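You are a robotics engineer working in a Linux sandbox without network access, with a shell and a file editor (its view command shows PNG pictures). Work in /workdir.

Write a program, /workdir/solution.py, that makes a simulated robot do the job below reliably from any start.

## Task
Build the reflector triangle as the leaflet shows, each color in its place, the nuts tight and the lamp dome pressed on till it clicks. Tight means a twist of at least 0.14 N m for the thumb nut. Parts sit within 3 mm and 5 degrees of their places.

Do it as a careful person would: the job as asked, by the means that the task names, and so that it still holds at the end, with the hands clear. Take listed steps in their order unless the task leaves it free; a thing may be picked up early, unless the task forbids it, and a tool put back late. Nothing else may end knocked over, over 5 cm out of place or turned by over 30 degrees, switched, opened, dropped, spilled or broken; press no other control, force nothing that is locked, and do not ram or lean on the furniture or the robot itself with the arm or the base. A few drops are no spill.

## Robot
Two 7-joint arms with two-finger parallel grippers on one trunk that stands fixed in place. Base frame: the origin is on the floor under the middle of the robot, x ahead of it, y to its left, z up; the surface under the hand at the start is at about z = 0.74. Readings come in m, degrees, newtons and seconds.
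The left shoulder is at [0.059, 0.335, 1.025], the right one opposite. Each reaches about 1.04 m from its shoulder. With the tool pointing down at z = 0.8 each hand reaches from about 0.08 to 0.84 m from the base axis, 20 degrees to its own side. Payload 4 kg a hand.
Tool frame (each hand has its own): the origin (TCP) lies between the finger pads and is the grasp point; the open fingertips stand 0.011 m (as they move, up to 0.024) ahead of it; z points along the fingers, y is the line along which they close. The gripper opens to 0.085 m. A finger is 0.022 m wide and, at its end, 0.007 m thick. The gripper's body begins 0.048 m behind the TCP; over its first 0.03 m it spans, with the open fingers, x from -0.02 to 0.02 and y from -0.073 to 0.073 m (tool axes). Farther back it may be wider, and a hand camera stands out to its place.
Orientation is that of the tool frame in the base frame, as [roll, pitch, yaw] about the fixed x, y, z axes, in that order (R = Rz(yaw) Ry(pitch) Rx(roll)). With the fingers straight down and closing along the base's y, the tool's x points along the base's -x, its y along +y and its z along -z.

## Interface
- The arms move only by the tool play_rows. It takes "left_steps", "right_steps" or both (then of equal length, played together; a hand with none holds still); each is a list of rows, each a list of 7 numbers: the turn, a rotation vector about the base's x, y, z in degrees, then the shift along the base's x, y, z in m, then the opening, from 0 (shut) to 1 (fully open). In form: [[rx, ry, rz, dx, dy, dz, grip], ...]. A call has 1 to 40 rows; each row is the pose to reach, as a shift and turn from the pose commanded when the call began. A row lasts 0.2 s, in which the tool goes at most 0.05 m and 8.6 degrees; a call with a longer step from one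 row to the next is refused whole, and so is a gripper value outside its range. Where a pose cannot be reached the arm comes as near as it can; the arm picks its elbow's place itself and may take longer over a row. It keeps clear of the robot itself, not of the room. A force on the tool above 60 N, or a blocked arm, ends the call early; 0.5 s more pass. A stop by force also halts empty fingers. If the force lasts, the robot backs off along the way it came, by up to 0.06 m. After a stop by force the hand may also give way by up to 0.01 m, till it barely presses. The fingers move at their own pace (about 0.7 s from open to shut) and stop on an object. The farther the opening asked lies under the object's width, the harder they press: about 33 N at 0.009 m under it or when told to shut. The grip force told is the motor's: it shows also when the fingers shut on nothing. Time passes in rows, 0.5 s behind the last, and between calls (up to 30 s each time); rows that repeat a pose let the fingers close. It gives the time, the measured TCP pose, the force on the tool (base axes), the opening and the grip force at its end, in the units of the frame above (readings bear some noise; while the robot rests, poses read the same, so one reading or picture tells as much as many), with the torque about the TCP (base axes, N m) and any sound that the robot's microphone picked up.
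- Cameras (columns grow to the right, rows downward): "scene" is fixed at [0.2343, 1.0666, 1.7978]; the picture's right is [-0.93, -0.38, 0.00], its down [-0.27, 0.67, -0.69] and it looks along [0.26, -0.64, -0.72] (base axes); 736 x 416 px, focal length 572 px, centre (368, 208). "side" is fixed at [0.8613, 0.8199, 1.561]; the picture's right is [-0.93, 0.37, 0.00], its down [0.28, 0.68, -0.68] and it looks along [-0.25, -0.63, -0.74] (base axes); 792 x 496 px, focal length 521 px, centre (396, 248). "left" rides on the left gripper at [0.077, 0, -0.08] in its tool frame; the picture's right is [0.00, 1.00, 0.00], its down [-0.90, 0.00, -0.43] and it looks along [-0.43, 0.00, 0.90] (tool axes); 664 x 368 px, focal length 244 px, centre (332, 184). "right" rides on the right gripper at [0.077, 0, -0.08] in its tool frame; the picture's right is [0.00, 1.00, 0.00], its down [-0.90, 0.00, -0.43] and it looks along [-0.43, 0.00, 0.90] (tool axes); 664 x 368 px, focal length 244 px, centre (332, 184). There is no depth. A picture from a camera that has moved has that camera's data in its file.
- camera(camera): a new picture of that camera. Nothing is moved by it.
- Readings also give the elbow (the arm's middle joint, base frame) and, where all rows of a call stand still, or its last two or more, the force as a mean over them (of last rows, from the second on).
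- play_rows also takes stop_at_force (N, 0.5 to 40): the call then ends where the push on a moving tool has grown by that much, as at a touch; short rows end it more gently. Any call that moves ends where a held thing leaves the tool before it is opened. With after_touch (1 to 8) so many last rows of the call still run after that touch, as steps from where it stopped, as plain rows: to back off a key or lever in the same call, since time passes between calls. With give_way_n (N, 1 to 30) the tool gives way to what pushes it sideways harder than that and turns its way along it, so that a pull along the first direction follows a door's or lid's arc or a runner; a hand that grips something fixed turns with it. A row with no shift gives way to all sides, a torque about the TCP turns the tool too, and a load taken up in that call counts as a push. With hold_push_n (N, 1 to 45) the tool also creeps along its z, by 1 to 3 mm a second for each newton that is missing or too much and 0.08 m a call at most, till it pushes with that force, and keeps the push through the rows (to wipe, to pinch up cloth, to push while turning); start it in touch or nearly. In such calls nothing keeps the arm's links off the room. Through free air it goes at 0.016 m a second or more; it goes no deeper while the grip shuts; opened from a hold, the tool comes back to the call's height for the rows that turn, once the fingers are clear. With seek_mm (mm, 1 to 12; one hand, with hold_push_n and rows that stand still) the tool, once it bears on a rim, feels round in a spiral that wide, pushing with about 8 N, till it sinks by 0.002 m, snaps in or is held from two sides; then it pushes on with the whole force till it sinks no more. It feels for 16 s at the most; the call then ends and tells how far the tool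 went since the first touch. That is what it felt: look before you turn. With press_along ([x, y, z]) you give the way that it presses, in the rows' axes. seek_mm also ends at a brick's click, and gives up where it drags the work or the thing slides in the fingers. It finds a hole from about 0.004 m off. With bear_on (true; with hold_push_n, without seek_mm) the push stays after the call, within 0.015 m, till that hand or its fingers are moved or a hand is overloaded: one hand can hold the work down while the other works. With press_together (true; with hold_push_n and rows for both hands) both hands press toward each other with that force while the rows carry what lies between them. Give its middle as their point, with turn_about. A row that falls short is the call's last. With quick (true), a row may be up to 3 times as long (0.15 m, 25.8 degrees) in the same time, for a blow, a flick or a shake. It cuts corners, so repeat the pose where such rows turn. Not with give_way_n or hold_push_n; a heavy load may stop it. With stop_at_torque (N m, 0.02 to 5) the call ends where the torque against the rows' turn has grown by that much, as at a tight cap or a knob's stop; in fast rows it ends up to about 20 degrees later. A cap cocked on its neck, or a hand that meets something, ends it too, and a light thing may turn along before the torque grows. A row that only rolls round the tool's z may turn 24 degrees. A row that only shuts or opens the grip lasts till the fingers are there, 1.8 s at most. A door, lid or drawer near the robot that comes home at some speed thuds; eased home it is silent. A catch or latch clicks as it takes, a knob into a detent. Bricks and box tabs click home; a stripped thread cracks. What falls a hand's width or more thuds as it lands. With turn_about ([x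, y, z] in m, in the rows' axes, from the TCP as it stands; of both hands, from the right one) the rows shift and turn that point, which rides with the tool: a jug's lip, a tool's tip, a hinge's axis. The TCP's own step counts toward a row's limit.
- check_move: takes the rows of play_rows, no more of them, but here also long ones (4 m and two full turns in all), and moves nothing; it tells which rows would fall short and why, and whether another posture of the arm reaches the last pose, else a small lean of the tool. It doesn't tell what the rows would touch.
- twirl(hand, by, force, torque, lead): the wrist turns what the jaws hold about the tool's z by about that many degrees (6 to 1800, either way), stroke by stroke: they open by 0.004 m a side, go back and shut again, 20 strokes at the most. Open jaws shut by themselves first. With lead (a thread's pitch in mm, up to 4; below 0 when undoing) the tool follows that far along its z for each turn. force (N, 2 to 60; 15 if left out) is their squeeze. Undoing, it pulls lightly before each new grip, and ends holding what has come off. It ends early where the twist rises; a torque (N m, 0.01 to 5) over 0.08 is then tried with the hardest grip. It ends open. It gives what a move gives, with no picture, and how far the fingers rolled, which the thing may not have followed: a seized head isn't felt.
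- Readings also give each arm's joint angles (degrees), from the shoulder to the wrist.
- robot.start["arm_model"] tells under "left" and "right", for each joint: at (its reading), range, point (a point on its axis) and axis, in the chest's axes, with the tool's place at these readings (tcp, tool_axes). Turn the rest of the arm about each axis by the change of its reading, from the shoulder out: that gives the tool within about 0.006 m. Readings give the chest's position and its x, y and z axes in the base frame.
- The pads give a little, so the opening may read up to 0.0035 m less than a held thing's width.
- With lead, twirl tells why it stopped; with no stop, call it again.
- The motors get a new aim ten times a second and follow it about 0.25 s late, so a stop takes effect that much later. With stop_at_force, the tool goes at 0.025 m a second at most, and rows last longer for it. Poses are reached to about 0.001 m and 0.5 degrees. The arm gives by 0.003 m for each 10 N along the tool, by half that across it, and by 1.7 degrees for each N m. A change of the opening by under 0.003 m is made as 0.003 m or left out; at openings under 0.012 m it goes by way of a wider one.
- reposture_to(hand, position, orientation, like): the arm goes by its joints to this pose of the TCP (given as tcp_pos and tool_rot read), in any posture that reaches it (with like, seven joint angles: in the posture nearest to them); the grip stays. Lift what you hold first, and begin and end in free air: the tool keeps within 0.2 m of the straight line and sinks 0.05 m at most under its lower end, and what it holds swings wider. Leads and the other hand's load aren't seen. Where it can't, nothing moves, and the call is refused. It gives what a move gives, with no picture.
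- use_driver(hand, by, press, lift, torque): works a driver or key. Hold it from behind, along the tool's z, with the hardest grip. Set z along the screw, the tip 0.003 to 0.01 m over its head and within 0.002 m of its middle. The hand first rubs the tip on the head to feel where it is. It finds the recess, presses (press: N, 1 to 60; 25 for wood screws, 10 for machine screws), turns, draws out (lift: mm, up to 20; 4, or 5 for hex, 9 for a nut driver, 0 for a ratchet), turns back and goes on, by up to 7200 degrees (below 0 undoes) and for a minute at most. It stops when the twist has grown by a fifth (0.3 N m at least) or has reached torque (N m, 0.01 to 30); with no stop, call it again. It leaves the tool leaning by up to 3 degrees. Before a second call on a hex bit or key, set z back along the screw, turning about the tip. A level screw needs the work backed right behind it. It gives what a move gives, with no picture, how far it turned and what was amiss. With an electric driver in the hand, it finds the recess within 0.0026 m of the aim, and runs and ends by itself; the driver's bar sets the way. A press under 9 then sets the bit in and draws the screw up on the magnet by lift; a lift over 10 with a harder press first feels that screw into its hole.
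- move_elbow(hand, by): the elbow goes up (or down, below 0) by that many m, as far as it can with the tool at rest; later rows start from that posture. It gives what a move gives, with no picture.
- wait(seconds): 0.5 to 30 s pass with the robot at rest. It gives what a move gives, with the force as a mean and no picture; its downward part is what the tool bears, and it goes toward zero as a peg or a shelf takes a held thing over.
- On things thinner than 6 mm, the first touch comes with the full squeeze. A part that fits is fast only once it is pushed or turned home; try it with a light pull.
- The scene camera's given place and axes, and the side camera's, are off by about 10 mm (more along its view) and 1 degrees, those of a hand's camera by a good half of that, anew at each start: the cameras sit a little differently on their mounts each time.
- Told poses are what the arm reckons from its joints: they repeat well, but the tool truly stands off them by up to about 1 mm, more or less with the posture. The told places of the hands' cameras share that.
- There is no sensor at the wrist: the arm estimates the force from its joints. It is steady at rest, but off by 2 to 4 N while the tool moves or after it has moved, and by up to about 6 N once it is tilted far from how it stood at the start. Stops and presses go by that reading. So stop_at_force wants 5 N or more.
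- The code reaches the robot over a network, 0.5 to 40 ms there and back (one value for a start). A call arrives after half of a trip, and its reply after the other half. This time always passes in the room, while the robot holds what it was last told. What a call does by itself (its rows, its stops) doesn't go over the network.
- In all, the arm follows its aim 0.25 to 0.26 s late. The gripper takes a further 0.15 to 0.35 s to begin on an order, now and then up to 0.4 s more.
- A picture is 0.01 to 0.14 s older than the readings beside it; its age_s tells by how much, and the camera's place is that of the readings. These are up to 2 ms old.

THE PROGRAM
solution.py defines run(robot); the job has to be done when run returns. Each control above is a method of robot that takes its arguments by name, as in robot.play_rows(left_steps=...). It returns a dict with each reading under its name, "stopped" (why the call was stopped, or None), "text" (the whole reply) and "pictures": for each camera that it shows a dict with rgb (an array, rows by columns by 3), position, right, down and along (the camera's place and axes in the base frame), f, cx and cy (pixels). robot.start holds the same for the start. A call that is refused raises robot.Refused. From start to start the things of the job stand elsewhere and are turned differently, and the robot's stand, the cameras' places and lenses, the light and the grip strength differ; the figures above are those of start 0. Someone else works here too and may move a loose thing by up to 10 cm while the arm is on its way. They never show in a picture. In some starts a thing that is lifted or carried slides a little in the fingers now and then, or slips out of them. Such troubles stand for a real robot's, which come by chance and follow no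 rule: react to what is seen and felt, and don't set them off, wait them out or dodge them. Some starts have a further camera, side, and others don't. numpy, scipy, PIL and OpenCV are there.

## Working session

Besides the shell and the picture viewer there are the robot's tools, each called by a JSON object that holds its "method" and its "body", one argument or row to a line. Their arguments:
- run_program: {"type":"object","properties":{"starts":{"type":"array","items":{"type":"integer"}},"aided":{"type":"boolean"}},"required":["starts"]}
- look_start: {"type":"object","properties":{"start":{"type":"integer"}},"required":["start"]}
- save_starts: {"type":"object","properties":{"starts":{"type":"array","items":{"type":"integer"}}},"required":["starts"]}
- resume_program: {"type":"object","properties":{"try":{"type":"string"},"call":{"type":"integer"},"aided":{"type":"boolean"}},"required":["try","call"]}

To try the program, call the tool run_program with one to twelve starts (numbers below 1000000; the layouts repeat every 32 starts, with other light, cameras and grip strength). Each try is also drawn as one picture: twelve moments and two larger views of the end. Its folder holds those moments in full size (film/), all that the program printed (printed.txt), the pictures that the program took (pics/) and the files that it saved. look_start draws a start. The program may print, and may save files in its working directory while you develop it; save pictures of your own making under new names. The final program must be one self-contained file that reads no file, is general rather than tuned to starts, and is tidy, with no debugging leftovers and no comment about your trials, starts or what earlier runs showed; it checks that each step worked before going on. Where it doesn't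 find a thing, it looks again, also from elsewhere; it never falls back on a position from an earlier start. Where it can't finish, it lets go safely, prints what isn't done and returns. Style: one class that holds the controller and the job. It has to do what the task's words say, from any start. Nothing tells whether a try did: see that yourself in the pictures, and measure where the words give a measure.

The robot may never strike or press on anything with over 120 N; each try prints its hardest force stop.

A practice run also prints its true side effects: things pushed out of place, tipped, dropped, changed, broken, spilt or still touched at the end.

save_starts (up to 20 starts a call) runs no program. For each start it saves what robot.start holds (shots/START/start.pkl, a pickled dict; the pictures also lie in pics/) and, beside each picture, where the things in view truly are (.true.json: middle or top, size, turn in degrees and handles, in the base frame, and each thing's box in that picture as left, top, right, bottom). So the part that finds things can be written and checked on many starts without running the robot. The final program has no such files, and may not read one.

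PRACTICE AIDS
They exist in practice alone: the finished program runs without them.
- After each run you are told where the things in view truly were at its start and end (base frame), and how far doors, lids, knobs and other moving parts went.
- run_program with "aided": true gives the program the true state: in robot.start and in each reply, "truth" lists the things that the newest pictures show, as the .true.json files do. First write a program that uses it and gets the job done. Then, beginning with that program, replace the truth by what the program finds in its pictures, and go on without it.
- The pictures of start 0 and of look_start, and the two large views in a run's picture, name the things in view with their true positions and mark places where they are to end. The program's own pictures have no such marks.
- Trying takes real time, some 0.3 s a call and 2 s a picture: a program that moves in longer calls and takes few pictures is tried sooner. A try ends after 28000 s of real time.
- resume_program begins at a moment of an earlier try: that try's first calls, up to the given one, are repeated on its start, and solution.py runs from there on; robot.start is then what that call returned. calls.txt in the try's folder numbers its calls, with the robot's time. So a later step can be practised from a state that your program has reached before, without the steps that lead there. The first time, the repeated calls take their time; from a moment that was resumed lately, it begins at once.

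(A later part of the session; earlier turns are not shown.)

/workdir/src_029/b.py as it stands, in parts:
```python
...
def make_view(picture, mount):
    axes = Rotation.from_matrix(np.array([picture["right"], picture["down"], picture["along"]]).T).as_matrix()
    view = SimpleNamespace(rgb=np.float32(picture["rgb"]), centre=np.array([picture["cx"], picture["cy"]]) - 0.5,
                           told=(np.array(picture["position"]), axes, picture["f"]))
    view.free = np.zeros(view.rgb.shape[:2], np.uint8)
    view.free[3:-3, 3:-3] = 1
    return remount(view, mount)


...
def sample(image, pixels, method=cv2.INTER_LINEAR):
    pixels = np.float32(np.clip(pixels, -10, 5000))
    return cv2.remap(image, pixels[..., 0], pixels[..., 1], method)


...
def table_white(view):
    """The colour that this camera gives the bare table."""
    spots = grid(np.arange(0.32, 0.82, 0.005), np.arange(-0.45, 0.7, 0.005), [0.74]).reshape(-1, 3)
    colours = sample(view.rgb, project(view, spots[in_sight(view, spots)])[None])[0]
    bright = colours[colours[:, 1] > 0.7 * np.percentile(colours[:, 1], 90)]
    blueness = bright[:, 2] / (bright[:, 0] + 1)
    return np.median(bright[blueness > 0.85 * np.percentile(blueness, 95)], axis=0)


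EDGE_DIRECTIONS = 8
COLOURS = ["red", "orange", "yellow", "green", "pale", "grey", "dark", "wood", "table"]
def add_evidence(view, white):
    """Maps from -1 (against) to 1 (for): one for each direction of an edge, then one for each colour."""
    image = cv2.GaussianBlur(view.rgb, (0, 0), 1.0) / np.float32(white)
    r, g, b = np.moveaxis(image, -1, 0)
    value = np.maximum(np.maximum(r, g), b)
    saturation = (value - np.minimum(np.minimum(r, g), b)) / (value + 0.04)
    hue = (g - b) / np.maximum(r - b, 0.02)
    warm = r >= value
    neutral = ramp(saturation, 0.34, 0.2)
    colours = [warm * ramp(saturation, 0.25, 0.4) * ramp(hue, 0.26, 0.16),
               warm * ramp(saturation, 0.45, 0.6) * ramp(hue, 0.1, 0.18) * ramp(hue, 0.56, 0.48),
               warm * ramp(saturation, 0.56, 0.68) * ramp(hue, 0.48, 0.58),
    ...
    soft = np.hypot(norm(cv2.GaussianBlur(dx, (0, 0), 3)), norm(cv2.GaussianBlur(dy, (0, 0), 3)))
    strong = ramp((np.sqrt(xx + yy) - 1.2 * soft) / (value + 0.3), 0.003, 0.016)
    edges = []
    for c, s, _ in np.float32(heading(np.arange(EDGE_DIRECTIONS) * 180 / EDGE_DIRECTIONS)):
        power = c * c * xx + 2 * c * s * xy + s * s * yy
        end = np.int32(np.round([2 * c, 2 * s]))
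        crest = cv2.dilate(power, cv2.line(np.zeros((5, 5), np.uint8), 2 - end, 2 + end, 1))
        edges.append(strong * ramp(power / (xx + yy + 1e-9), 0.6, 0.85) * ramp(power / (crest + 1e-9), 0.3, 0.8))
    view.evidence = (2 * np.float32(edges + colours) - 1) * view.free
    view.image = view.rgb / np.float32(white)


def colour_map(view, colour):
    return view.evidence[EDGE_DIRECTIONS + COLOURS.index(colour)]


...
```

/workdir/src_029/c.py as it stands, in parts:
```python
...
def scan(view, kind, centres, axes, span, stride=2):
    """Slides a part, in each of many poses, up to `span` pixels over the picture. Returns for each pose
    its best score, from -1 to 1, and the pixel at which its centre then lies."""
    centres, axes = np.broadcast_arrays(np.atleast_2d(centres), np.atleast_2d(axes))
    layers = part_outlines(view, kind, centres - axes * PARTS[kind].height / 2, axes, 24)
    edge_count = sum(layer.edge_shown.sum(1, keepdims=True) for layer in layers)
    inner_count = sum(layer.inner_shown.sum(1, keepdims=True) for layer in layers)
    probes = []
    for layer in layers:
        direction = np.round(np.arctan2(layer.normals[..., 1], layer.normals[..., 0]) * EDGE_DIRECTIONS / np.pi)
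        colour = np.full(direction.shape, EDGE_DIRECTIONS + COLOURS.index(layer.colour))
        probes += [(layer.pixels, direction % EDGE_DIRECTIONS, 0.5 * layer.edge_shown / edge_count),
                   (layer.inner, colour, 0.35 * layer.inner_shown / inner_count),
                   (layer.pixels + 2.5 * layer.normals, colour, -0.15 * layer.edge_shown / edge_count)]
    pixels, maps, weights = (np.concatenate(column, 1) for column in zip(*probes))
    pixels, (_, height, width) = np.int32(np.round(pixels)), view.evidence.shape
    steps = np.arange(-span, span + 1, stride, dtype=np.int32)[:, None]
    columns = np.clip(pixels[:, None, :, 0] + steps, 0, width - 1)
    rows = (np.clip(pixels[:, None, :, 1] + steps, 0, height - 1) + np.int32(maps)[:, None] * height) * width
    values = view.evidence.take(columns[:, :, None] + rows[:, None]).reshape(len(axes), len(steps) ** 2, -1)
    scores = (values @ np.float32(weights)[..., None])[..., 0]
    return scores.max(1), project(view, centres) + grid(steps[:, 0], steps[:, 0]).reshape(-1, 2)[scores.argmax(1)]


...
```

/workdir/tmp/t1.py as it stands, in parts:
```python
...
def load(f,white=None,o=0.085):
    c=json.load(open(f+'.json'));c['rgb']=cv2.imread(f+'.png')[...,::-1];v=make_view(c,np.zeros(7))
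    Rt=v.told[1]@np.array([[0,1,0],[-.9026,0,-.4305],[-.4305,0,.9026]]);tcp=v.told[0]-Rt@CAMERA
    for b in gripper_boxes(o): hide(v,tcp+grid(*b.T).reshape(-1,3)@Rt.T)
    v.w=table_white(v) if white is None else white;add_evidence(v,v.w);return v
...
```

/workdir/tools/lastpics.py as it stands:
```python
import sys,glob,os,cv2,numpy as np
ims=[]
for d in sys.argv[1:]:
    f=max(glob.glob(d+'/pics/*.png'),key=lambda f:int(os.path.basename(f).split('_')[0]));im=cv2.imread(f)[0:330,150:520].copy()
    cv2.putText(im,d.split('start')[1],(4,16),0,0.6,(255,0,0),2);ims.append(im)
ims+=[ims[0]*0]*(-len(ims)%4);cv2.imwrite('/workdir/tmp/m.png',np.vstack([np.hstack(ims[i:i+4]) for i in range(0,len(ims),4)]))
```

{"method": "run_program", "body": {
  "starts": [217,218,219,220,221,223,200,201,205,208,210,214]
}}

```text
start 217: the program ran to its end; ended at 1096 s after 768 calls; force stops 0; side effects: none; picture: runs/029_start217/film.png
truly, at the start (base frame, m): back plate middle [0.656, 0.12, 0.764], turned -90.0 degrees; white round reflector middle [0.622, -0.119, 0.758], turned -90.0 degrees; red round reflector middle [0.552, -0.052, 0.758], turned -90.0 degrees; yellow round reflector middle [0.712, -0.309, 0.749], turned -128.0 degrees; red round reflector middle [0.619, -0.263, 0.758], turned 112.0 degrees; white round reflector middle [0.518, -0.346, 0.749], turned 100.0 degrees; red round reflector middle [0.692, -0.119, 0.758], turned -90.0 degrees; yellow round reflector middle [0.552, -0.119, 0.758], turned -90.0 degrees; red round reflector middle [0.622, -0.052, 0.758], turned -90.0 degrees; white round reflector middle [0.692, -0.052, 0.758], turned -90.0 degrees; red round reflector middle [0.415, -0.209, 0.749], turned -137.0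 degrees; yellow round reflector middle [0.622, -0.186, 0.758], turned -90.0 degrees; red round reflector middle [0.709, -0.223, 0.758], turned 150.0 degrees; flasher unit middle [0.762, 0.255, 0.758], turned -90.0 degrees; orange face plate middle [0.656, 0.39, 0.765], turned -90.0 degrees; thumb nut middle [0.752, -0.107, 0.757], turned -100.0 degrees
truly, at the end (base frame, m): back plate middle [0.651, 0.127, 0.764], turned -86.0 degrees; white round reflector middle [0.738, 0.133, 0.763], turned -66.0 degrees; red round reflector middle [0.603, 0.199, 0.763], turned -47.0 degrees; yellow round reflector middle [0.565, 0.122, 0.763], turned -84.0 degrees; red round reflector middle [0.693, 0.155, 0.763], turned 75.0 degrees; white round reflector middle [0.57, 0.021, 0.763], turned 142.0 degrees; red round reflector middle [0.562, 0.171, 0.763], turned -77.0 degrees; yellow round reflector middle [0.648, 0.177, 0.763], turned -95.0 degrees; red round reflector middle [0.568, 0.072, 0.763], turned -97.0 degrees; white round reflector middle [0.559, 0.221, 0.763], turned -66.0 degrees; red round reflector middle [0.613, 0.049, 0.763], turned -63.0 degrees; yellow round reflector middle [0.654, 0.077, 0.763], turned -46.0 degrees; red round reflector middle [0.696, 0.105, 0.763], turned 134.0 degrees; flasher unit middle [0.623, 0.125, 0.763], turned -96.0 degrees; orange face plate middle [0.651, 0.127, 0.768], turned -87.0 degrees; thumb nut middle [0.671, 0.128, 0.771], turned -167.0 degrees
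The reflector triangle is built.

start 218: the program ran to its end; ended at 1184 s after 837 calls; force stops 0; side effects: none; picture: runs/029_start218/film.png
truly, at the start (base frame, m): back plate middle [0.606, 0.27, 0.764], turned -90.0 degrees; white round reflector middle [0.572, 0.031, 0.758], turned -90.0 degrees; red round reflector middle [0.502, 0.098, 0.758], turned -90.0 degrees; yellow round reflector middle [0.737, -0.131, 0.758], turned 19.0 degrees; red round reflector middle [0.58, -0.245, 0.749], turned -108.0 degrees; white round reflector middle [0.427, -0.177, 0.749], turned -169.0 degrees; red round reflector middle [0.642, 0.031, 0.758], turned -90.0 degrees; yellow round reflector middle [0.502, 0.031, 0.758], turned -90.0 degrees; red round reflector middle [0.572, 0.098, 0.758], turned -90.0 degrees; white round reflector middle [0.642, 0.098, 0.758], turned -90.0 degrees; red round reflector middle [0.502, -0.036, 0.758], turned -90.0 degrees; yellow round reflector middle [0.572, -0.036, 0.758], turned -90.0 degrees; red round reflector middle [0.683, -0.033, 0.758], turned -67.0 degrees; flasher unit middle [0.712, 0.405, 0.758], turned -90.0 degrees; orange face plate middle [0.49, 0.604, 0.762], turned -5.0 degrees; thumb nut middle [0.717, 0.06, 0.757], turned -90.0 degrees
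truly, at the end (base frame, m): back plate middle [0.61, 0.274, 0.764], turned -89.0 degrees; white round reflector middle [0.522, 0.373, 0.763], turned -60.0 degrees; red round reflector middle [0.652, 0.299, 0.763], turned -50.0 degrees; yellow round reflector middle [0.61, 0.224, 0.763], turned 12.0 degrees; red round reflector middle [0.653, 0.249, 0.763], turned -47.0 degrees; white round reflector middle [0.696, 0.275, 0.763], turned -118.0 degrees; red round reflector middle [0.566, 0.349, 0.763], turned -28.0 degrees; yellow round reflector middle [0.609, 0.324, 0.763], turned -59.0 degrees; red round reflector middle [0.567, 0.199, 0.763], turned -49.0 degrees; white round reflector middle [0.524, 0.173, 0.763], turned -89.0 degrees; red round reflector middle [0.523, 0.223, 0.763], turned -79.0 degrees; yellow round reflector middle [0.523, 0.273, 0.763], turned -70.0 degrees; red round reflector middle [0.523, 0.323, 0.763], turned -36.0 degrees; flasher unit middle [0.581, 0.274, 0.763], turned -99.0 degrees; orange face plate middle [0.61, 0.275, 0.768], turned -89.0 degrees; thumb nut middle [0.557, 0.232, 0.771], turned -107.0 degrees
Looking again: the white part is not where it was seen.
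Looking again: the right arm stopped: stopped in row 6 (right hand): the held thing left the tool; the commanded pose is now the measured one.
The reflector triangle is built.

start 219: the program ran to its end; ended at 1246 s after 905 calls; force stops 0; side effects: none; picture: runs/029_start219/film.png
truly, at the start (base frame, m): back plate middle [0.656, 0.22, 0.764], turned -90.0 degrees; white round reflector middle [0.622, -0.019, 0.758], turned -90.0 degrees; red round reflector middle [0.552, 0.048, 0.758], turned -90.0 degrees; yellow round reflector middle [0.692, -0.086, 0.758], turned -90.0 degrees; red round reflector middle [0.478, -0.131, 0.749], turned 163.0 degrees; white round reflector middle [0.489, -0.236, 0.749], turned -145.0 degrees; red round reflector middle [0.692, -0.019, 0.758], turned -90.0 degrees; yellow round reflector middle [0.552, -0.019, 0.758], turned -90.0 degrees; red round reflector middle [0.622, 0.048, 0.758], turned -90.0 degrees; white round reflector middle [0.692, 0.048, 0.758], turned -90.0 degrees; red round reflector middle [0.552, -0.086, 0.758], turned -90.0 degrees; yellow round reflector middle [0.622, -0.086, 0.758], turned -90.0 degrees; red round reflector middle [0.836, -0.202, 0.749], turned -74.0 degrees; flasher unit middle [0.762, 0.355, 0.758], turned -90.0 degrees; orange face plate middle [0.656, 0.49, 0.765], turned -90.0 degrees; thumb nut middle [0.78, 0.03, 0.757], turned -30.0 degrees
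truly, at the end (base frame, m): back plate middle [0.662, 0.218, 0.764], turned -90.0 degrees; white round reflector middle [0.576, 0.319, 0.763], turned -60.0 degrees; red round reflector middle [0.574, 0.169, 0.763], turned -80.0 degrees; yellow round reflector middle [0.661, 0.169, 0.763], turned -50.0 degrees; red round reflector middle [0.705, 0.243, 0.763], turned -177.0 degrees; white round reflector middle [0.748, 0.217, 0.763], turned -105.0 degrees; red round reflector middle [0.576, 0.269, 0.763], turned -60.0 degrees; yellow round reflector middle [0.662, 0.268, 0.763], turned -51.0 degrees; red round reflector middle [0.619, 0.294, 0.763], turned -50.0 degrees; white round reflector middle [0.574, 0.119, 0.763], turned -91.0 degrees; red round reflector middle [0.618, 0.144, 0.763], turned -51.0 degrees; yellow round reflector middle [0.575, 0.219, 0.763], turned -71.0 degrees; red round reflector middle [0.705, 0.193, 0.763], turned -25.0 degrees; flasher unit middle [0.633, 0.219, 0.763], turned -101.0 degrees; orange face plate middle [0.662, 0.218, 0.768], turned -91.0 degrees; thumb nut middle [0.609, 0.26, 0.771], turned 73.0 degrees
Looking again: the white part is not where it was seen.
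The reflector triangle is built.

start 220: the program did not end by itself; ended at 105 s after 78 calls; force stops 0; side effects: none; picture: runs/029_start220/film.png
truly, at the start (base frame, m): back plate middle [0.656, 0.22, 0.764], turned -90.0 degrees; white round reflector middle [0.622, -0.019, 0.758], turned -90.0 degrees; red round reflector middle [0.552, 0.048, 0.758], turned -90.0 degrees; yellow round reflector middle [0.747, -0.209, 0.749], turned -106.0 degrees; red round reflector middle [0.581, -0.248, 0.749], turned -78.0 degrees; white round reflector middle [0.568, -0.169, 0.758], turned -141.0 degrees; red round reflector middle [0.692, -0.019, 0.758], turned -90.0 degrees; yellow round reflector middle [0.552, -0.019, 0.758], turned -90.0 degrees; red round reflector middle [0.622, 0.048, 0.758], turned -90.0 degrees; white round reflector middle [0.698, 0.036, 0.758], turned 111.0 degrees; red round reflector middle [0.552, -0.086, 0.758], turned -90.0 degrees; yellow round reflector middle [0.622, -0.086, 0.758], turned -90.0 degrees; red round reflector middle [0.827, -0.138, 0.755], turned -140.0 degrees; flasher unit middle [0.762, 0.355, 0.758], turned -90.0 degrees; orange face plate middle [0.656, 0.49, 0.765], turned -90.0 degrees; thumb nut middle [0.748, 0.02, 0.757], turned 159.0 degrees
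truly, at the end (base frame, m): back plate middle [0.656, 0.22, 0.764], turned -90.0 degrees; white round reflector middle [0.622, -0.019, 0.758], turned -90.0 degrees; red round reflector middle [0.552, 0.048, 0.758], turned -90.0 degrees; yellow round reflector middle [0.747, -0.209, 0.749], turned -106.0 degrees; red round reflector middle [0.581, -0.248, 0.749], turned -78.0 degrees; white round reflector middle [0.568, -0.169, 0.758], turned -141.0 degrees; red round reflector middle [0.692, -0.019, 0.758], turned -90.0 degrees; yellow round reflector middle [0.552, -0.019, 0.758], turned -90.0 degrees; red round reflector middle [0.622, 0.048, 0.758], turned -90.0 degrees; white round reflector middle [0.698, 0.036, 0.758], turned 111.0 degrees; red round reflector middle [0.552, -0.086, 0.758], turned -90.0 degrees; yellow round reflector middle [0.622, -0.086, 0.758], turned -90.0 degrees; red round reflector middle [0.827, -0.138, 0.755], turned -140.0 degrees; flasher unit middle [0.762, 0.355, 0.758], turned -90.0 degrees; orange face plate middle [0.656, 0.49, 0.765], turned -90.0 degrees; thumb nut middle [0.748, 0.02, 0.757], turned 159.0 degrees

start 221: the program ran to its end; ended at 1125 s after 796 calls; force stops 0; side effects: none; picture: runs/029_start221/film.png
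truly, at the start (base frame, m): back plate middle [0.606, 0.12, 0.764], turned -90.0 degrees; white round reflector middle [0.572, -0.119, 0.758], turned -90.0 degrees; red round reflector middle [0.502, -0.052, 0.758], turned -90.0 degrees; yellow round reflector middle [0.778, -0.232, 0.754], turned 34.0 degrees; red round reflector middle [0.518, -0.346, 0.749], turned 52.0 degrees; white round reflector middle [0.395, -0.241, 0.749], turned 75.0 degrees; red round reflector middle [0.661, -0.117, 0.758], turned -88.0 degrees; yellow round reflector middle [0.502, -0.119, 0.758], turned -90.0 degrees; red round reflector middle [0.572, -0.052, 0.758], turned -90.0 degrees; white round reflector middle [0.642, -0.052, 0.758], turned -90.0 degrees; red round reflector middle [0.502, -0.186, 0.758], turned -90.0 degrees; yellow round reflector middle [0.572, -0.186, 0.758], turned -90.0 degrees; red round reflector middle [0.686, -0.26, 0.758], turned -104.0 degrees; flasher unit middle [0.712, 0.255, 0.758], turned -90.0 degrees; orange face plate middle [0.481, 0.43, 0.761], turned 62.0 degrees; thumb nut middle [0.736, -0.089, 0.757], turned -126.0 degrees
truly, at the end (base frame, m): back plate middle [0.605, 0.124, 0.764], turned -89.0 degrees; white round reflector middle [0.519, 0.022, 0.763], turned -80.0 degrees; red round reflector middle [0.518, 0.172, 0.763], turned -70.0 degrees; yellow round reflector middle [0.519, 0.123, 0.763], turned 88.0 degrees; red round reflector middle [0.648, 0.15, 0.763], turned 23.0 degrees; white round reflector middle [0.692, 0.124, 0.763], turned 116.0 degrees; red round reflector middle [0.563, 0.048, 0.763], turned -75.0 degrees; yellow round reflector middle [0.605, 0.073, 0.763], turned -70.0 degrees; red round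 reflector middle [0.519, 0.073, 0.763], turned -100.0 degrees; white round reflector middle [0.517, 0.222, 0.763], turned -70.0 degrees; red round reflector middle [0.561, 0.199, 0.763], turned -80.0 degrees; yellow round reflector middle [0.605, 0.173, 0.763], turned -59.0 degrees; red round reflector middle [0.649, 0.099, 0.763], turned -123.0 degrees; orange face plate middle [0.562, 0.148, 0.768], turned 30.0 degrees; thumb nut middle [0.553, 0.082, 0.771], turned -140.0 degrees; thumb nut middle [0.552, 0.165, 0.771], turned -51.0 degrees
Looking again: the red part is not where it was seen.
The reflector triangle is built.

start 223: the program ran to its end; ended at 1264 s after 910 calls; force stops 0; side effects: none; picture: runs/029_start223/film.png
truly, at the start (base frame, m): back plate middle [0.656, 0.07, 0.764], turned -90.0 degrees; white round reflector middle [0.655, -0.183, 0.758], turned -172.0 degrees; red round reflector middle [0.552, -0.102, 0.758], turned -90.0 degrees; yellow round reflector middle [0.777, -0.241, 0.758], turned 38.0 degrees; red round reflector middle [0.61, -0.41, 0.749], turned -142.0 degrees; white round reflector middle [0.522, -0.427, 0.749], turned 103.0 degrees; red round reflector middle [0.714, -0.252, 0.758], turned 180.0 degrees; yellow round reflector middle [0.552, -0.169, 0.758], turned -90.0 degrees; red round reflector middle [0.622, -0.102, 0.758], turned -90.0 degrees; white round reflector middle [0.692, -0.102, 0.758], turned -90.0 degrees; red round reflector middle [0.552, -0.236, 0.758], turned -90.0 degrees; yellow round reflector middle [0.622, -0.236, 0.758], turned -90.0 degrees; red round reflector middle [0.782, -0.351, 0.754], turned 127.0 degrees; flasher unit middle [0.762, 0.205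, 0.758], turned -90.0 degrees; orange face plate middle [0.656, 0.34, 0.765], turned -90.0 degrees; thumb nut middle [0.794, 0.026, 0.757], turned -178.0 degrees
truly, at the end (base frame, m): back plate middle [0.66, 0.069, 0.764], turned -90.0 degrees; white round reflector middle [0.572, -0.031, 0.763], turned -152.0 degrees; red round reflector middle [0.573, 0.02, 0.763], turned -100.0 degrees; yellow round reflector middle [0.66, 0.019, 0.763], turned 57.0 degrees; red round reflector middle [0.703, 0.043, 0.763], turned -172.0 degrees; white round reflector middle [0.574, 0.17, 0.763], turned 123.0 degrees; red round reflector middle [0.616, -0.005, 0.763], turned -131.0 degrees; yellow round reflector middle [0.66, 0.119, 0.763], turned -31.0 degrees; red round reflector middle [0.617, 0.144, 0.763], turned -10.0 degrees; white round reflector middle [0.747, 0.069, 0.763], turned -51.0 degrees; red round reflector middle [0.574, 0.12, 0.763], turned -81.0 degrees; yellow round reflector middle [0.574, 0.07, 0.763], turned -61.0 degrees; red round reflector middle [0.703, 0.094, 0.763], turned 96.0 degrees; flasher unit middle [0.631, 0.069, 0.763], turned -100.0 degrees; orange face plate middle [0.66, 0.068, 0.768], turned -91.0 degrees; thumb nut middle [0.607, 0.111, 0.771], turned -171.0 degrees
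Looking again: the right arm stopped: stopped in row 4 (right hand): the held thing left the tool; the commanded pose is now the measured one.
The reflector triangle is built.

start 200: the program ran to its end; ended at 1148 s after 803 calls; force stops 0; side effects: none; picture: runs/029_start200/film.png
truly, at the start (base frame, m): back plate middle [0.606, 0.22, 0.764], turned -90.0 degrees; white round reflector middle [0.606, -0.026, 0.758], turned -44.0 degrees; red round reflector middle [0.502, 0.048, 0.758], turned -90.0 degrees; yellow round reflector middle [0.792, -0.095, 0.749], turned -66.0 degrees; red round reflector middle [0.53, -0.181, 0.758], turned 174.0 degrees; white round reflector middle [0.412, -0.12, 0.749], turned 111.0 degrees; red round reflector middle [0.787, -0.201, 0.749], turned -55.0 degrees; yellow round reflector middle [0.502, -0.019, 0.758], turned -90.0 degrees; red round reflector middle [0.572, 0.048, 0.758], turned -90.0 degrees; white round reflector middle [0.642, 0.048, 0.758], turned -90.0 degrees; red round reflector middle [0.502, -0.086, 0.758], turned -90.0 degrees; yellow round reflector middle [0.572, -0.086, 0.758], turned -90.0 degrees; red round reflector middle [0.654, -0.16, 0.758], turned -42.0 degrees; flasher unit middle [0.712, 0.355, 0.758], turned -90.0 degrees; orange face plate middle [0.501, 0.544, 0.762], turned 55.0 degrees; thumb nut middle [0.717, 0.01, 0.757], turned -90.0 degrees
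truly, at the end (base frame, m): back plate middle [0.611, 0.224, 0.764], turned -90.0 degrees; white round reflector middle [0.523, 0.124, 0.763], turned -43.0 degrees; red round reflector middle [0.567, 0.149, 0.763], turned -41.0 degrees; yellow round reflector middle [0.524, 0.224, 0.763], turned -41.0 degrees; red round reflector middle [0.524, 0.274, 0.763], turned -166.0 degrees; white round reflector middle [0.697, 0.223, 0.763], turned 150.0 degrees; red round reflector middle [0.653, 0.199, 0.763], turned 24.0 degrees; yellow round reflector middle [0.611, 0.273, 0.763], turned -29.0 degrees; red round reflector middle [0.524, 0.174, 0.763], turned -79.0 degrees; white round reflector middle [0.524, 0.324, 0.763], turned -70.0 degrees; red round reflector middle [0.654, 0.248, 0.763], turned -51.0 degrees; yellow round reflector middle [0.61, 0.174, 0.763], turned -71.0 degrees; red round reflector middle [0.568, 0.299, 0.763], turned -41.0 degrees; flasher unit middle [0.581, 0.224, 0.763], turned -99.0 degrees; orange face plate middle [0.567, 0.249, 0.768], turned 30.0 degrees; thumb nut middle [0.558, 0.182, 0.771], turned -111.0 degrees
Looking again: the white part is not where it was seen.
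The reflector triangle is built.

start 201: the program ran to its end; ended at 1098 s after 777 calls; force stops 0; side effects: none; picture: runs/029_start201/film.png
truly, at the start (base frame, m): back plate middle [0.606, 0.22, 0.764], turned -90.0 degrees; white round reflector middle [0.593, -0.033, 0.758], turned 2.0 degrees; red round reflector middle [0.502, 0.048, 0.758], turned -90.0 degrees; yellow round reflector middle [0.651, -0.134, 0.758], turned 97.0 degrees; red round reflector middle [0.476, -0.201, 0.754], turned 176.0 degrees; white round reflector middle [0.525, -0.26, 0.749], turned -69.0 degrees; red round reflector middle [0.642, -0.019, 0.758], turned -90.0 degrees; yellow round reflector middle [0.502, -0.019, 0.758], turned -90.0 degrees; red round reflector middle [0.572, 0.048, 0.758], turned -90.0 degrees; white round reflector middle [0.632, 0.037, 0.758], turned 112.0 degrees; red round reflector middle [0.441, -0.108, 0.756], turned -101.0 degrees; yellow round reflector middle [0.572, -0.086, 0.758], turned -90.0 degrees; red round reflector middle [0.692, -0.204, 0.754], turned -136.0 degrees; flasher unit middle [0.712, 0.355, 0.758], turned -90.0 degrees; orange face plate middle [0.49, 0.54, 0.762], turned 68.0 degrees; thumb nut middle [0.725, 0.024, 0.757], turned -7.0 degrees
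truly, at the end (base frame, m): back plate middle [0.609, 0.222, 0.764], turned -90.0 degrees; white round reflector middle [0.522, 0.322, 0.763], turned 31.0 degrees; red round reflector middle [0.523, 0.172, 0.763], turned -81.0 degrees; yellow round reflector middle [0.523, 0.222, 0.763], turned 116.0 degrees; red round reflector middle [0.652, 0.248, 0.763], turned -106.0 degrees; white round reflector middle [0.696, 0.222, 0.763], turned -24.0 degrees; red round reflector middle [0.566, 0.297, 0.763], turned -60.0 degrees; yellow round reflector middle [0.609, 0.173, 0.763], turned -27.0 degrees; red round reflector middle [0.523, 0.272, 0.763], turned -60.0 degrees; white round reflector middle [0.523, 0.123, 0.763], turned 113.0 degrees; red round reflector middle [0.566, 0.148, 0.763], turned -19.0 degrees; yellow round reflector middle [0.609, 0.273, 0.763], turned -50.0 degrees; red round reflector middle [0.653, 0.198, 0.763], turned -157.0 degrees; orange face plate middle [0.566, 0.247, 0.768], turned 30.0 degrees; thumb nut middle [0.556, 0.264, 0.771], turned -29.0 degrees; thumb nut middle [0.628, 0.222, 0.771], turned 124.0 degrees
Looking again: the yellow part is not where it was seen.
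The reflector triangle is built.

start 205: the program ran to its end; ended at 1154 s after 806 calls; force stops 0; side effects: none; picture: runs/029_start205/film.png
truly, at the start (base frame, m): back plate middle [0.606, 0.22, 0.764], turned -90.0 degrees; white round reflector middle [0.572, -0.019, 0.758], turned -90.0 degrees; red round reflector middle [0.502, 0.048, 0.758], turned -90.0 degrees; yellow round reflector middle [0.742, -0.134, 0.758], turned -151.0 degrees; red round reflector middle [0.513, -0.286, 0.749], turned 110.0 degrees; white round reflector middle [0.496, -0.195, 0.756], turned 148.0 degrees; red round reflector middle [0.675, -0.054, 0.758], turned 70.0 degrees; yellow round reflector middle [0.502, -0.019, 0.758], turned -90.0 degrees; red round reflector middle [0.572, 0.048, 0.758], turned -90.0 degrees; white round reflector middle [0.642, 0.048, 0.758], turned -90.0 degrees; red round reflector middle [0.502, -0.086, 0.758], turned -90.0 degrees; yellow round reflector middle [0.572, -0.086, 0.758], turned -90.0 degrees; red round reflector middle [0.778, -0.065, 0.754], turned -31.0 degrees; flasher unit middle [0.712, 0.355, 0.758], turned -90.0 degrees; orange face plate middle [0.606, 0.49, 0.765], turned -90.0 degrees; thumb nut middle [0.687, 0.02, 0.757], turned 92.0 degrees
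truly, at the end (base frame, m): back plate middle [0.608, 0.223, 0.764], turned -91.0 degrees; white round reflector middle [0.522, 0.324, 0.763], turned -63.0 degrees; red round reflector middle [0.521, 0.174, 0.763], turned -101.0 degrees; yellow round reflector middle [0.608, 0.173, 0.763], turned -151.0 degrees; red round reflector middle [0.652, 0.248, 0.763], turned 180.0 degrees; white round reflector middle [0.695, 0.222, 0.763], turned -166.0 degrees; red round reflector middle [0.522, 0.273, 0.763], turned 99.0 degrees; yellow round reflector middle [0.609, 0.273, 0.763], turned -61.0 degrees; red round reflector middle [0.566, 0.298, 0.763], turned -61.0 degrees; white round reflector middle [0.521, 0.124, 0.763], turned -90.0 degrees; red round reflector middle [0.564, 0.149, 0.763], turned -50.0 degrees; yellow round reflector middle [0.522, 0.224, 0.763], turned -61.0 degrees; red round reflector middle [0.651, 0.197, 0.763], turned 14.0 degrees; flasher unit middle [0.579, 0.223, 0.763], turned -101.0 degrees; orange face plate middle [0.608, 0.223, 0.768], turned -90.0 degrees; thumb nut middle [0.555, 0.182, 0.771], turned 42.0 degrees
Looking again: the white part is not where it was seen.
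The reflector triangle is built.

start 208: the program ran to its end; ended at 1150 s after 807 calls; force stops 0; side effects: none; picture: runs/029_start208/film.png
truly, at the start (base frame, m): back plate middle [0.606, 0.12, 0.764], turned -90.0 degrees; white round reflector middle [0.572, -0.119, 0.758], turned -90.0 degrees; red round reflector middle [0.502, -0.052, 0.758], turned -90.0 degrees; yellow round reflector middle [0.738, -0.175, 0.758], turned -5.0 degrees; red round reflector middle [0.549, -0.384, 0.749], turned -58.0 degrees; white round reflector middle [0.518, -0.28, 0.758], turned -33.0 degrees; red round reflector middle [0.78, -0.24, 0.754], turned -88.0 degrees; yellow round reflector middle [0.502, -0.119, 0.758], turned -90.0 degrees; red round reflector middle [0.577, -0.064, 0.758], turned 18.0 degrees; white round reflector middle [0.671, -0.063, 0.758], turned -172.0 degrees; red round reflector middle [0.502, -0.186, 0.758], turned -90.0 degrees; yellow round reflector middle [0.565, -0.197, 0.758], turned -156.0 degrees; red round reflector middle [0.74, -0.298, 0.755], turned -108.0 degrees; flasher unit middle [0.712, 0.255, 0.758], turned -90.0 degrees; orange face plate middle [0.606, 0.39, 0.765], turned -90.0 degrees; thumb nut middle [0.745, -0.089, 0.757], turned 21.0 degrees
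truly, at the end (base frame, m): back plate middle [0.604, 0.124, 0.764], turned -88.0 degrees; white round reflector middle [0.52, 0.021, 0.763], turned -79.0 degrees; red round reflector middle [0.517, 0.172, 0.763], turned -69.0 degrees; yellow round reflector middle [0.606, 0.075, 0.763], turned 56.0 degrees; red round reflector middle [0.564, 0.049, 0.763], turned 3.0 degrees; white round reflector middle [0.691, 0.127, 0.763], turned 29.0 degrees; red round reflector middle [0.647, 0.15, 0.763], turned 33.0 degrees; yellow round reflector middle [0.604, 0.174, 0.763], turned -39.0 degrees; red round reflector middle [0.52, 0.073, 0.763], turned 10.0 degrees; white round reflector middle [0.516, 0.222, 0.763], turned -150.0 degrees; red round reflector middle [0.56, 0.198, 0.763], turned -79.0 degrees; yellow round reflector middle [0.518, 0.122, 0.763], turned -144.0 degrees; red round reflector middle [0.649, 0.101, 0.763], turned -105.0 degrees; flasher unit middle [0.575, 0.124, 0.763], turned -109.0 degrees; orange face plate middle [0.604, 0.124, 0.768], turned -88.0 degrees; thumb nut middle [0.624, 0.125, 0.771], turned -19.0 degrees
The reflector triangle is built.

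start 210: the program ran to its end; ended at 1226 s after 901 calls; force stops 0; side effects: none; picture: runs/029_start210/film.png
truly, at the start (base frame, m): back plate middle [0.656, 0.17, 0.764], turned -90.0 degrees; white round reflector middle [0.622, -0.069, 0.758], turned -90.0 degrees; red round reflector middle [0.552, -0.002, 0.758], turned -90.0 degrees; yellow round reflector middle [0.805, -0.246, 0.756], turned -99.0 degrees; red round reflector middle [0.489, -0.245, 0.755], turned -122.0 degrees; white round reflector middle [0.491, -0.172, 0.756], turned -167.0 degrees; red round reflector middle [0.68, -0.159, 0.758], turned -179.0 degrees; yellow round reflector middle [0.552, -0.069, 0.758], turned -90.0 degrees; red round reflector middle [0.622, -0.002, 0.758], turned -90.0 degrees; white round reflector middle [0.692, -0.002, 0.758], turned -90.0 degrees; red round reflector middle [0.552, -0.136, 0.758], turned -90.0 degrees; yellow round reflector middle [0.622, -0.136, 0.758], turned -90.0 degrees; red round reflector middle [0.713, -0.23, 0.758], turned -17.0 degrees; flasher unit middle [0.762, 0.305, 0.758], turned -90.0 degrees; orange face plate middle [0.656, 0.44, 0.765], turned -90.0 degrees; thumb nut middle [0.671, -0.054, 0.757], turned -180.0 degrees
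truly, at the end (base frame, m): back plate middle [0.657, 0.176, 0.764], turned -89.0 degrees; white round reflector middle [0.744, 0.178, 0.763], turned -67.0 degrees; red round reflector middle [0.569, 0.225, 0.763], turned -77.0 degrees; yellow round reflector middle [0.658, 0.127, 0.763], turned -67.0 degrees; red round reflector middle [0.616, 0.101, 0.763], turned -61.0 degrees; white round reflector middle [0.572, 0.075, 0.763], turned -147.0 degrees; red round reflector middle [0.701, 0.152, 0.763], turned 142.0 degrees; yellow round reflector middle [0.571, 0.175, 0.763], turned -69.0 degrees; red round reflector middle [0.572, 0.125, 0.763], turned -78.0 degrees; white round reflector middle [0.569, 0.275, 0.763], turned -68.0 degrees; red round reflector middle [0.613, 0.251, 0.763], turned -89.0 degrees; yellow round reflector middle [0.656, 0.226, 0.763], turned -70.0 degrees; red round reflector middle [0.7, 0.203, 0.763], turned 66.0 degrees; flasher unit middle [0.628, 0.176, 0.763], turned -99.0 degrees; orange face plate middle [0.656, 0.176, 0.768], turned -89.0 degrees; thumb nut middle [0.604, 0.217, 0.771], turned -168.0 degrees
Looking again: the dome part does not go in.
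The reflector triangle is built.

start 214: the program ran to its end; ended at 1195 s after 870 calls; force stops 0; side effects: none; picture: runs/029_start214/film.png
truly, at the start (base frame, m): back plate middle [0.606, 0.27, 0.764], turned -90.0 degrees; white round reflector middle [0.586, 0.025, 0.758], turned -49.0 degrees; red round reflector middle [0.502, 0.098, 0.758], turned -90.0 degrees; yellow round reflector middle [0.786, -0.131, 0.749], turned -107.0 degrees; red round reflector middle [0.568, -0.237, 0.749], turned -62.0 degrees; white round reflector middle [0.533, -0.139, 0.758], turned -13.0 degrees; red round reflector middle [0.693, -0.003, 0.758], turned -93.0 degrees; yellow round reflector middle [0.502, 0.031, 0.758], turned -90.0 degrees; red round reflector middle [0.572, 0.098, 0.758], turned -90.0 degrees; white round reflector middle [0.642, 0.098, 0.758], turned -90.0 degrees; red round reflector middle [0.502, -0.036, 0.758], turned -90.0 degrees; yellow round reflector middle [0.572, -0.036, 0.758], turned -90.0 degrees; red round reflector middle [0.681, -0.127, 0.758], turned -160.0 degrees; flasher unit middle [0.712, 0.405, 0.758], turned -90.0 degrees; orange face plate middle [0.606, 0.54, 0.765], turned -90.0 degrees; thumb nut middle [0.751, 0.06, 0.757], turned 7.0 degrees
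truly, at the end (base frame, m): back plate middle [0.608, 0.273, 0.764], turned -89.0 degrees; white round reflector middle [0.522, 0.172, 0.763], turned -39.0 degrees; red round reflector middle [0.564, 0.348, 0.763], turned -29.0 degrees; yellow round reflector middle [0.608, 0.223, 0.763], turned -96.0 degrees; red round reflector middle [0.651, 0.249, 0.763], turned -5.0 degrees; white round reflector middle [0.694, 0.274, 0.763], turned 27.0 degrees; red round reflector middle [0.521, 0.223, 0.763], turned -102.0 degrees; yellow round reflector middle [0.607, 0.323, 0.763], turned -39.0 degrees; red round reflector middle [0.565, 0.198, 0.763], turned -50.0 degrees; white round reflector middle [0.52, 0.372, 0.763], turned -60.0 degrees; red round reflector middle [0.521, 0.322, 0.763], turned -70.0 degrees; yellow round reflector middle [0.521, 0.272, 0.763], turned -59.0 degrees; red round reflector middle [0.651, 0.299, 0.763], turned -158.0 degrees; flasher unit middle [0.579, 0.273, 0.763], turned -99.0 degrees; orange face plate middle [0.607, 0.274, 0.768], turned -89.0 degrees; thumb nut middle [0.627, 0.274, 0.771], turned 4.0 degrees
Looking again: the red part is not where it was seen.
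The reflector triangle is built.
```

```bash
cd /workdir; ls runs/029_start220 runs/029_start220/pics; cat runs/029_start220/printed.txt; tail -8 runs/029_start220/calls.txt; ls -l --time-style=full-iso runs/029_start220/ runs/029_start220/pics | tail -30
```

```text
runs/029_start220:
calls.txt
film
film.png
pics
printed.txt
solution.py

runs/029_start220/pics:
000_left.json
000_left.png
000_right.json
000_right.png
000_scene.json
000_scene.png
000_side.json
000_side.png
007_right.json
007_right.png
011_right.json
011_right.png
014_right.json
014_right.png
018_right.json
018_right.png
021_right.json
021_right.png
025_right.json
025_right.png
028_right.json
028_right.png
033_left.json
033_left.png
037_left.json
037_left.png
040_left.json
040_left.png
044_left.json
044_left.png
047_left.json
047_left.png
051_left.json
051_left.png
054_left.json
054_left.png
059_left.json
059_left.png
063_left.json
063_left.png
066_left.json
066_left.png
070_left.json
070_left.png
073_left.json
073_left.png
078_right.json
078_right.png
082_right.json
082_right.png
085_right.json
085_right.png
089_right.json
089_right.png
092_right.json
092_right.png
71 99.2 s wait
72 99.2 s camera
73 100.8 s play_rows
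74 101.8 s wait
75 101.9 s camera
76 103.8 s play_rows
77 104.9 s wait
78 104.9 s camera
-rw-r--r-- 1 agent agent    199 1970-01-01 00:00:00.000000000 +0000 040_left.json
-rw-r--r-- 1 agent agent 331167 1970-01-01 00:00:00.000000000 +0000 040_left.png
-rw-r--r-- 1 agent agent    203 1970-01-01 00:00:00.000000000 +0000 044_left.json
-rw-r--r-- 1 agent agent 312508 1970-01-01 00:00:00.000000000 +0000 044_left.png
-rw-r--r-- 1 agent agent    200 1970-01-01 00:00:00.000000000 +0000 047_left.json
-rw-r--r-- 1 agent agent 321950 1970-01-01 00:00:00.000000000 +0000 047_left.png
-rw-r--r-- 1 agent agent    200 1970-01-01 00:00:00.000000000 +0000 051_left.json
-rw-r--r-- 1 agent agent 320984 1970-01-01 00:00:00.000000000 +0000 051_left.png
-rw-r--r-- 1 agent agent    197 1970-01-01 00:00:00.000000000 +0000 054_left.json
-rw-r--r-- 1 agent agent 328135 1970-01-01 00:00:00.000000000 +0000 054_left.png
-rw-r--r-- 1 agent agent    196 1970-01-01 00:00:00.000000000 +0000 059_left.json
-rw-r--r-- 1 agent agent 320913 1970-01-01 00:00:00.000000000 +0000 059_left.png
-rw-r--r-- 1 agent agent    195 1970-01-01 00:00:00.000000000 +0000 063_left.json
-rw-r--r-- 1 agent agent 335637 1970-01-01 00:00:00.000000000 +0000 063_left.png
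-rw-r--r-- 1 agent agent    196 1970-01-01 00:00:00.000000000 +0000 066_left.json
-rw-r--r-- 1 agent agent 343400 1970-01-01 00:00:00.000000000 +0000 066_left.png
-rw-r--r-- 1 agent agent    197 1970-01-01 00:00:00.000000000 +0000 070_left.json
-rw-r--r-- 1 agent agent 318331 1970-01-01 00:00:00.000000000 +0000 070_left.png
-rw-r--r-- 1 agent agent    199 1970-01-01 00:00:00.000000000 +0000 073_left.json
-rw-r--r-- 1 agent agent 302533 1970-01-01 00:00:00.000000000 +0000 073_left.png
-rw-r--r-- 1 agent agent    200 1970-01-01 00:00:00.000000000 +0000 078_right.json
-rw-r--r-- 1 agent agent 324267 1970-01-01 00:00:00.000000000 +0000 078_right.png
-rw-r--r-- 1 agent agent    196 1970-01-01 00:00:00.000000000 +0000 082_right.json
-rw-r--r-- 1 agent agent 325787 1970-01-01 00:00:00.000000000 +0000 082_right.png
-rw-r--r-- 1 agent agent    199 1970-01-01 00:00:00.000000000 +0000 085_right.json
-rw-r--r-- 1 agent agent 288138 1970-01-01 00:00:00.000000000 +0000 085_right.png
-rw-r--r-- 1 agent agent    200 1970-01-01 00:00:00.000000000 +0000 089_right.json
-rw-r--r-- 1 agent agent 309022 1970-01-01 00:00:00.000000000 +0000 089_right.png
-rw-r--r-- 1 agent agent    199 1970-01-01 00:00:00.000000000 +0000 092_right.json
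-rw-r--r-- 1 agent agent 298413 1970-01-01 00:00:00.000000000 +0000 092_right.png
```

View /workdir/runs/029_start220/film.png

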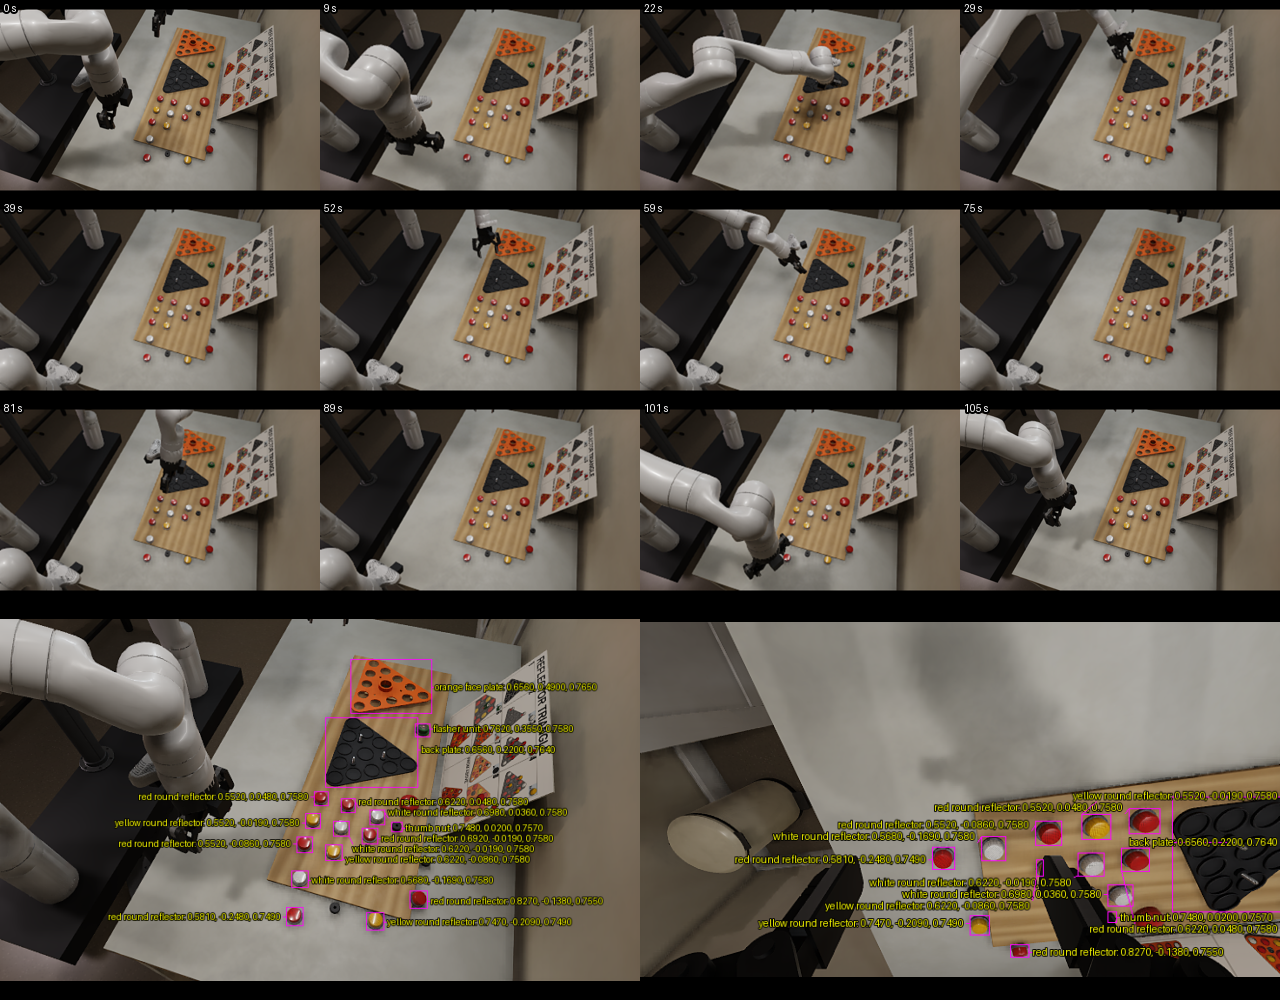

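```bash
cd /workdir && cat tools/ed.py && cat > tmp/ed38.py <<'EOF'
def rep(f,a,b):
    p=f'/workdir/src/{f}.py';s=open(p).read();assert s.count(a)==1,(a,s.count(a));open(p,'w').write(s.replace(a,b))
rep('b','rgb=np.float32(picture["rgb"])','rgb=np.asarray(picture["rgb"])')
rep('b','colours = sample(view.rgb, ','colours = sample(np.float32(view.rgb), ')
rep('b','''    """Maps from -1 (against) to 1 (for): one for each direction of an edge, then one for each colour."""
    image = cv2.GaussianBlur(view.rgb, (0, 0), 1.0) / np.float32(white)
''','''    """Maps from -100 (against) to 100 (for): one for each direction of an edge, then one for each colour."""
    view.image = view.rgb / np.float32(white)
    image = cv2.GaussianBlur(view.image, (0, 0), 1.0)
''')
rep('b','''    view.evidence = (2 * np.float32(edges + colours) - 1) * view.free
    view.image = view.rgb / np.float32(white)
''','''    view.evidence = np.array([np.int8(np.round(200 * share - 100) * view.free) for share in edges + colours])
''')
rep('b','''    return view.evidence[EDGE_DIRECTIONS + COLOURS.index(colour)]
''','''    return view.evidence[EDGE_DIRECTIONS + COLOURS.index(colour)] / np.float32(100)
''')
rep('c','''    values = view.evidence.take(columns[:, :, None] + rows[:, None]).reshape(len(axes), len(steps) ** 2, -1)
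    scores = (values @ np.float32(weights)[..., None])[..., 0]
''','''    scores = np.array([view.evidence.take(column[:, None] + row).reshape(len(steps) ** 2, -1) @ weight
                       for column, row, weight in zip(columns, rows, np.float32(weights / 100))])
''')
EOF
python3 tmp/ed38.py && python3 tools/replay.py runs/029_start220; python3 -c "
import pickle;s=pickle.load(open('shots/0/start.pkl','rb'));p=s['pictures']['left']['rgb'];print(type(p),p.dtype)"
```

```text
def rep(f,*pairs):
    p='/workdir/src/'+f+'.py';s=open(p).read()
    for a,b in zip(pairs[::2],pairs[1::2]):
        assert s.count(a)==1,(s.count(a),a);s=s.replace(a,b)
    open(p,'w').write(s)
def between(f,start,end,new):
    p='/workdir/src/'+f+'.py';s=open(p).read();assert s.count(start)==1,start;i=s.index(start);j=s.index(end,i+1)
    open(p,'w').write(s[:i]+new+s[j:])
start peak MB 101 now 101 cpu 0.7
search_plate peak MB 153 now 116 cpu 1.1
calibrate_mount peak MB 202 now 164 cpu 2.8
search_plate peak MB 202 now 156 cpu 3.3
calibrate_mount peak MB 203 now 203 cpu 4.7
search_plate peak MB 226 now 226 cpu 5.9
find_board peak MB 226 now 227 cpu 6.5
find_table peak MB 226 now 227 cpu 6.5
find_leaflet peak MB 226 now 227 cpu 6.6
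detect peak MB 227 now 227 cpu 7.4
detect peak MB 227 now 227 cpu 7.8
detect peak MB 227 now 227 cpu 8.7
detect peak MB 227 now 227 cpu 10.3
detect peak MB 227 now 227 cpu 11.6
detect peak MB 227 now 227 cpu 13.0
detect peak MB 227 now 227 cpu 13.7
detect peak MB 227 now 227 cpu 14.0
detect peak MB 227 now 227 cpu 14.6
detect peak MB 227 now 227 cpu 15.4
dome [0.766 0.095 0.749] 0.99; flasher [0.765 0.358 0.749] 0.79; nut [ 0.658 -0.209  0.74 ] 0.98; nut [0.748 0.021 0.749] 0.92; nut [ 0.828 -0.044  0.74 ] 0.89; red [ 0.692 -0.017  0.749] 0.92; red [0.552 0.05  0.749] 0.81; red [0.622 0.049 0.749] 0.79; red [ 0.552 -0.085  0.749] 0.77; red [ 0.58  -0.247  0.74 ] 0.76; red [ 0.828 -0.132  0.74 ] 0.75; white [0.698 0.037 0.749] 0.75; white [ 0.569 -0.169  0.749] 0.7; white [ 0.622 -0.018  0.749] 0.69; yellow [ 0.748 -0.208  0.74 ] 0.75; yellow [ 0.552 -0.018  0.749] 0.75; yellow [ 0.622 -0.084  0.749] 0.74; <class 'numpy.ndarray'> uint8
```

```bash
cd /workdir && python3 tools/lastpics.py runs/029_start{217,218,219,221,223,200,201,205,208,210,214}
```

```text
(no output)
```

```bash
cd /workdir; ls -l tmp/m.png
```

```text
-rw-r--r-- 1 agent agent 2138102 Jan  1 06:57 tmp/m.png
```

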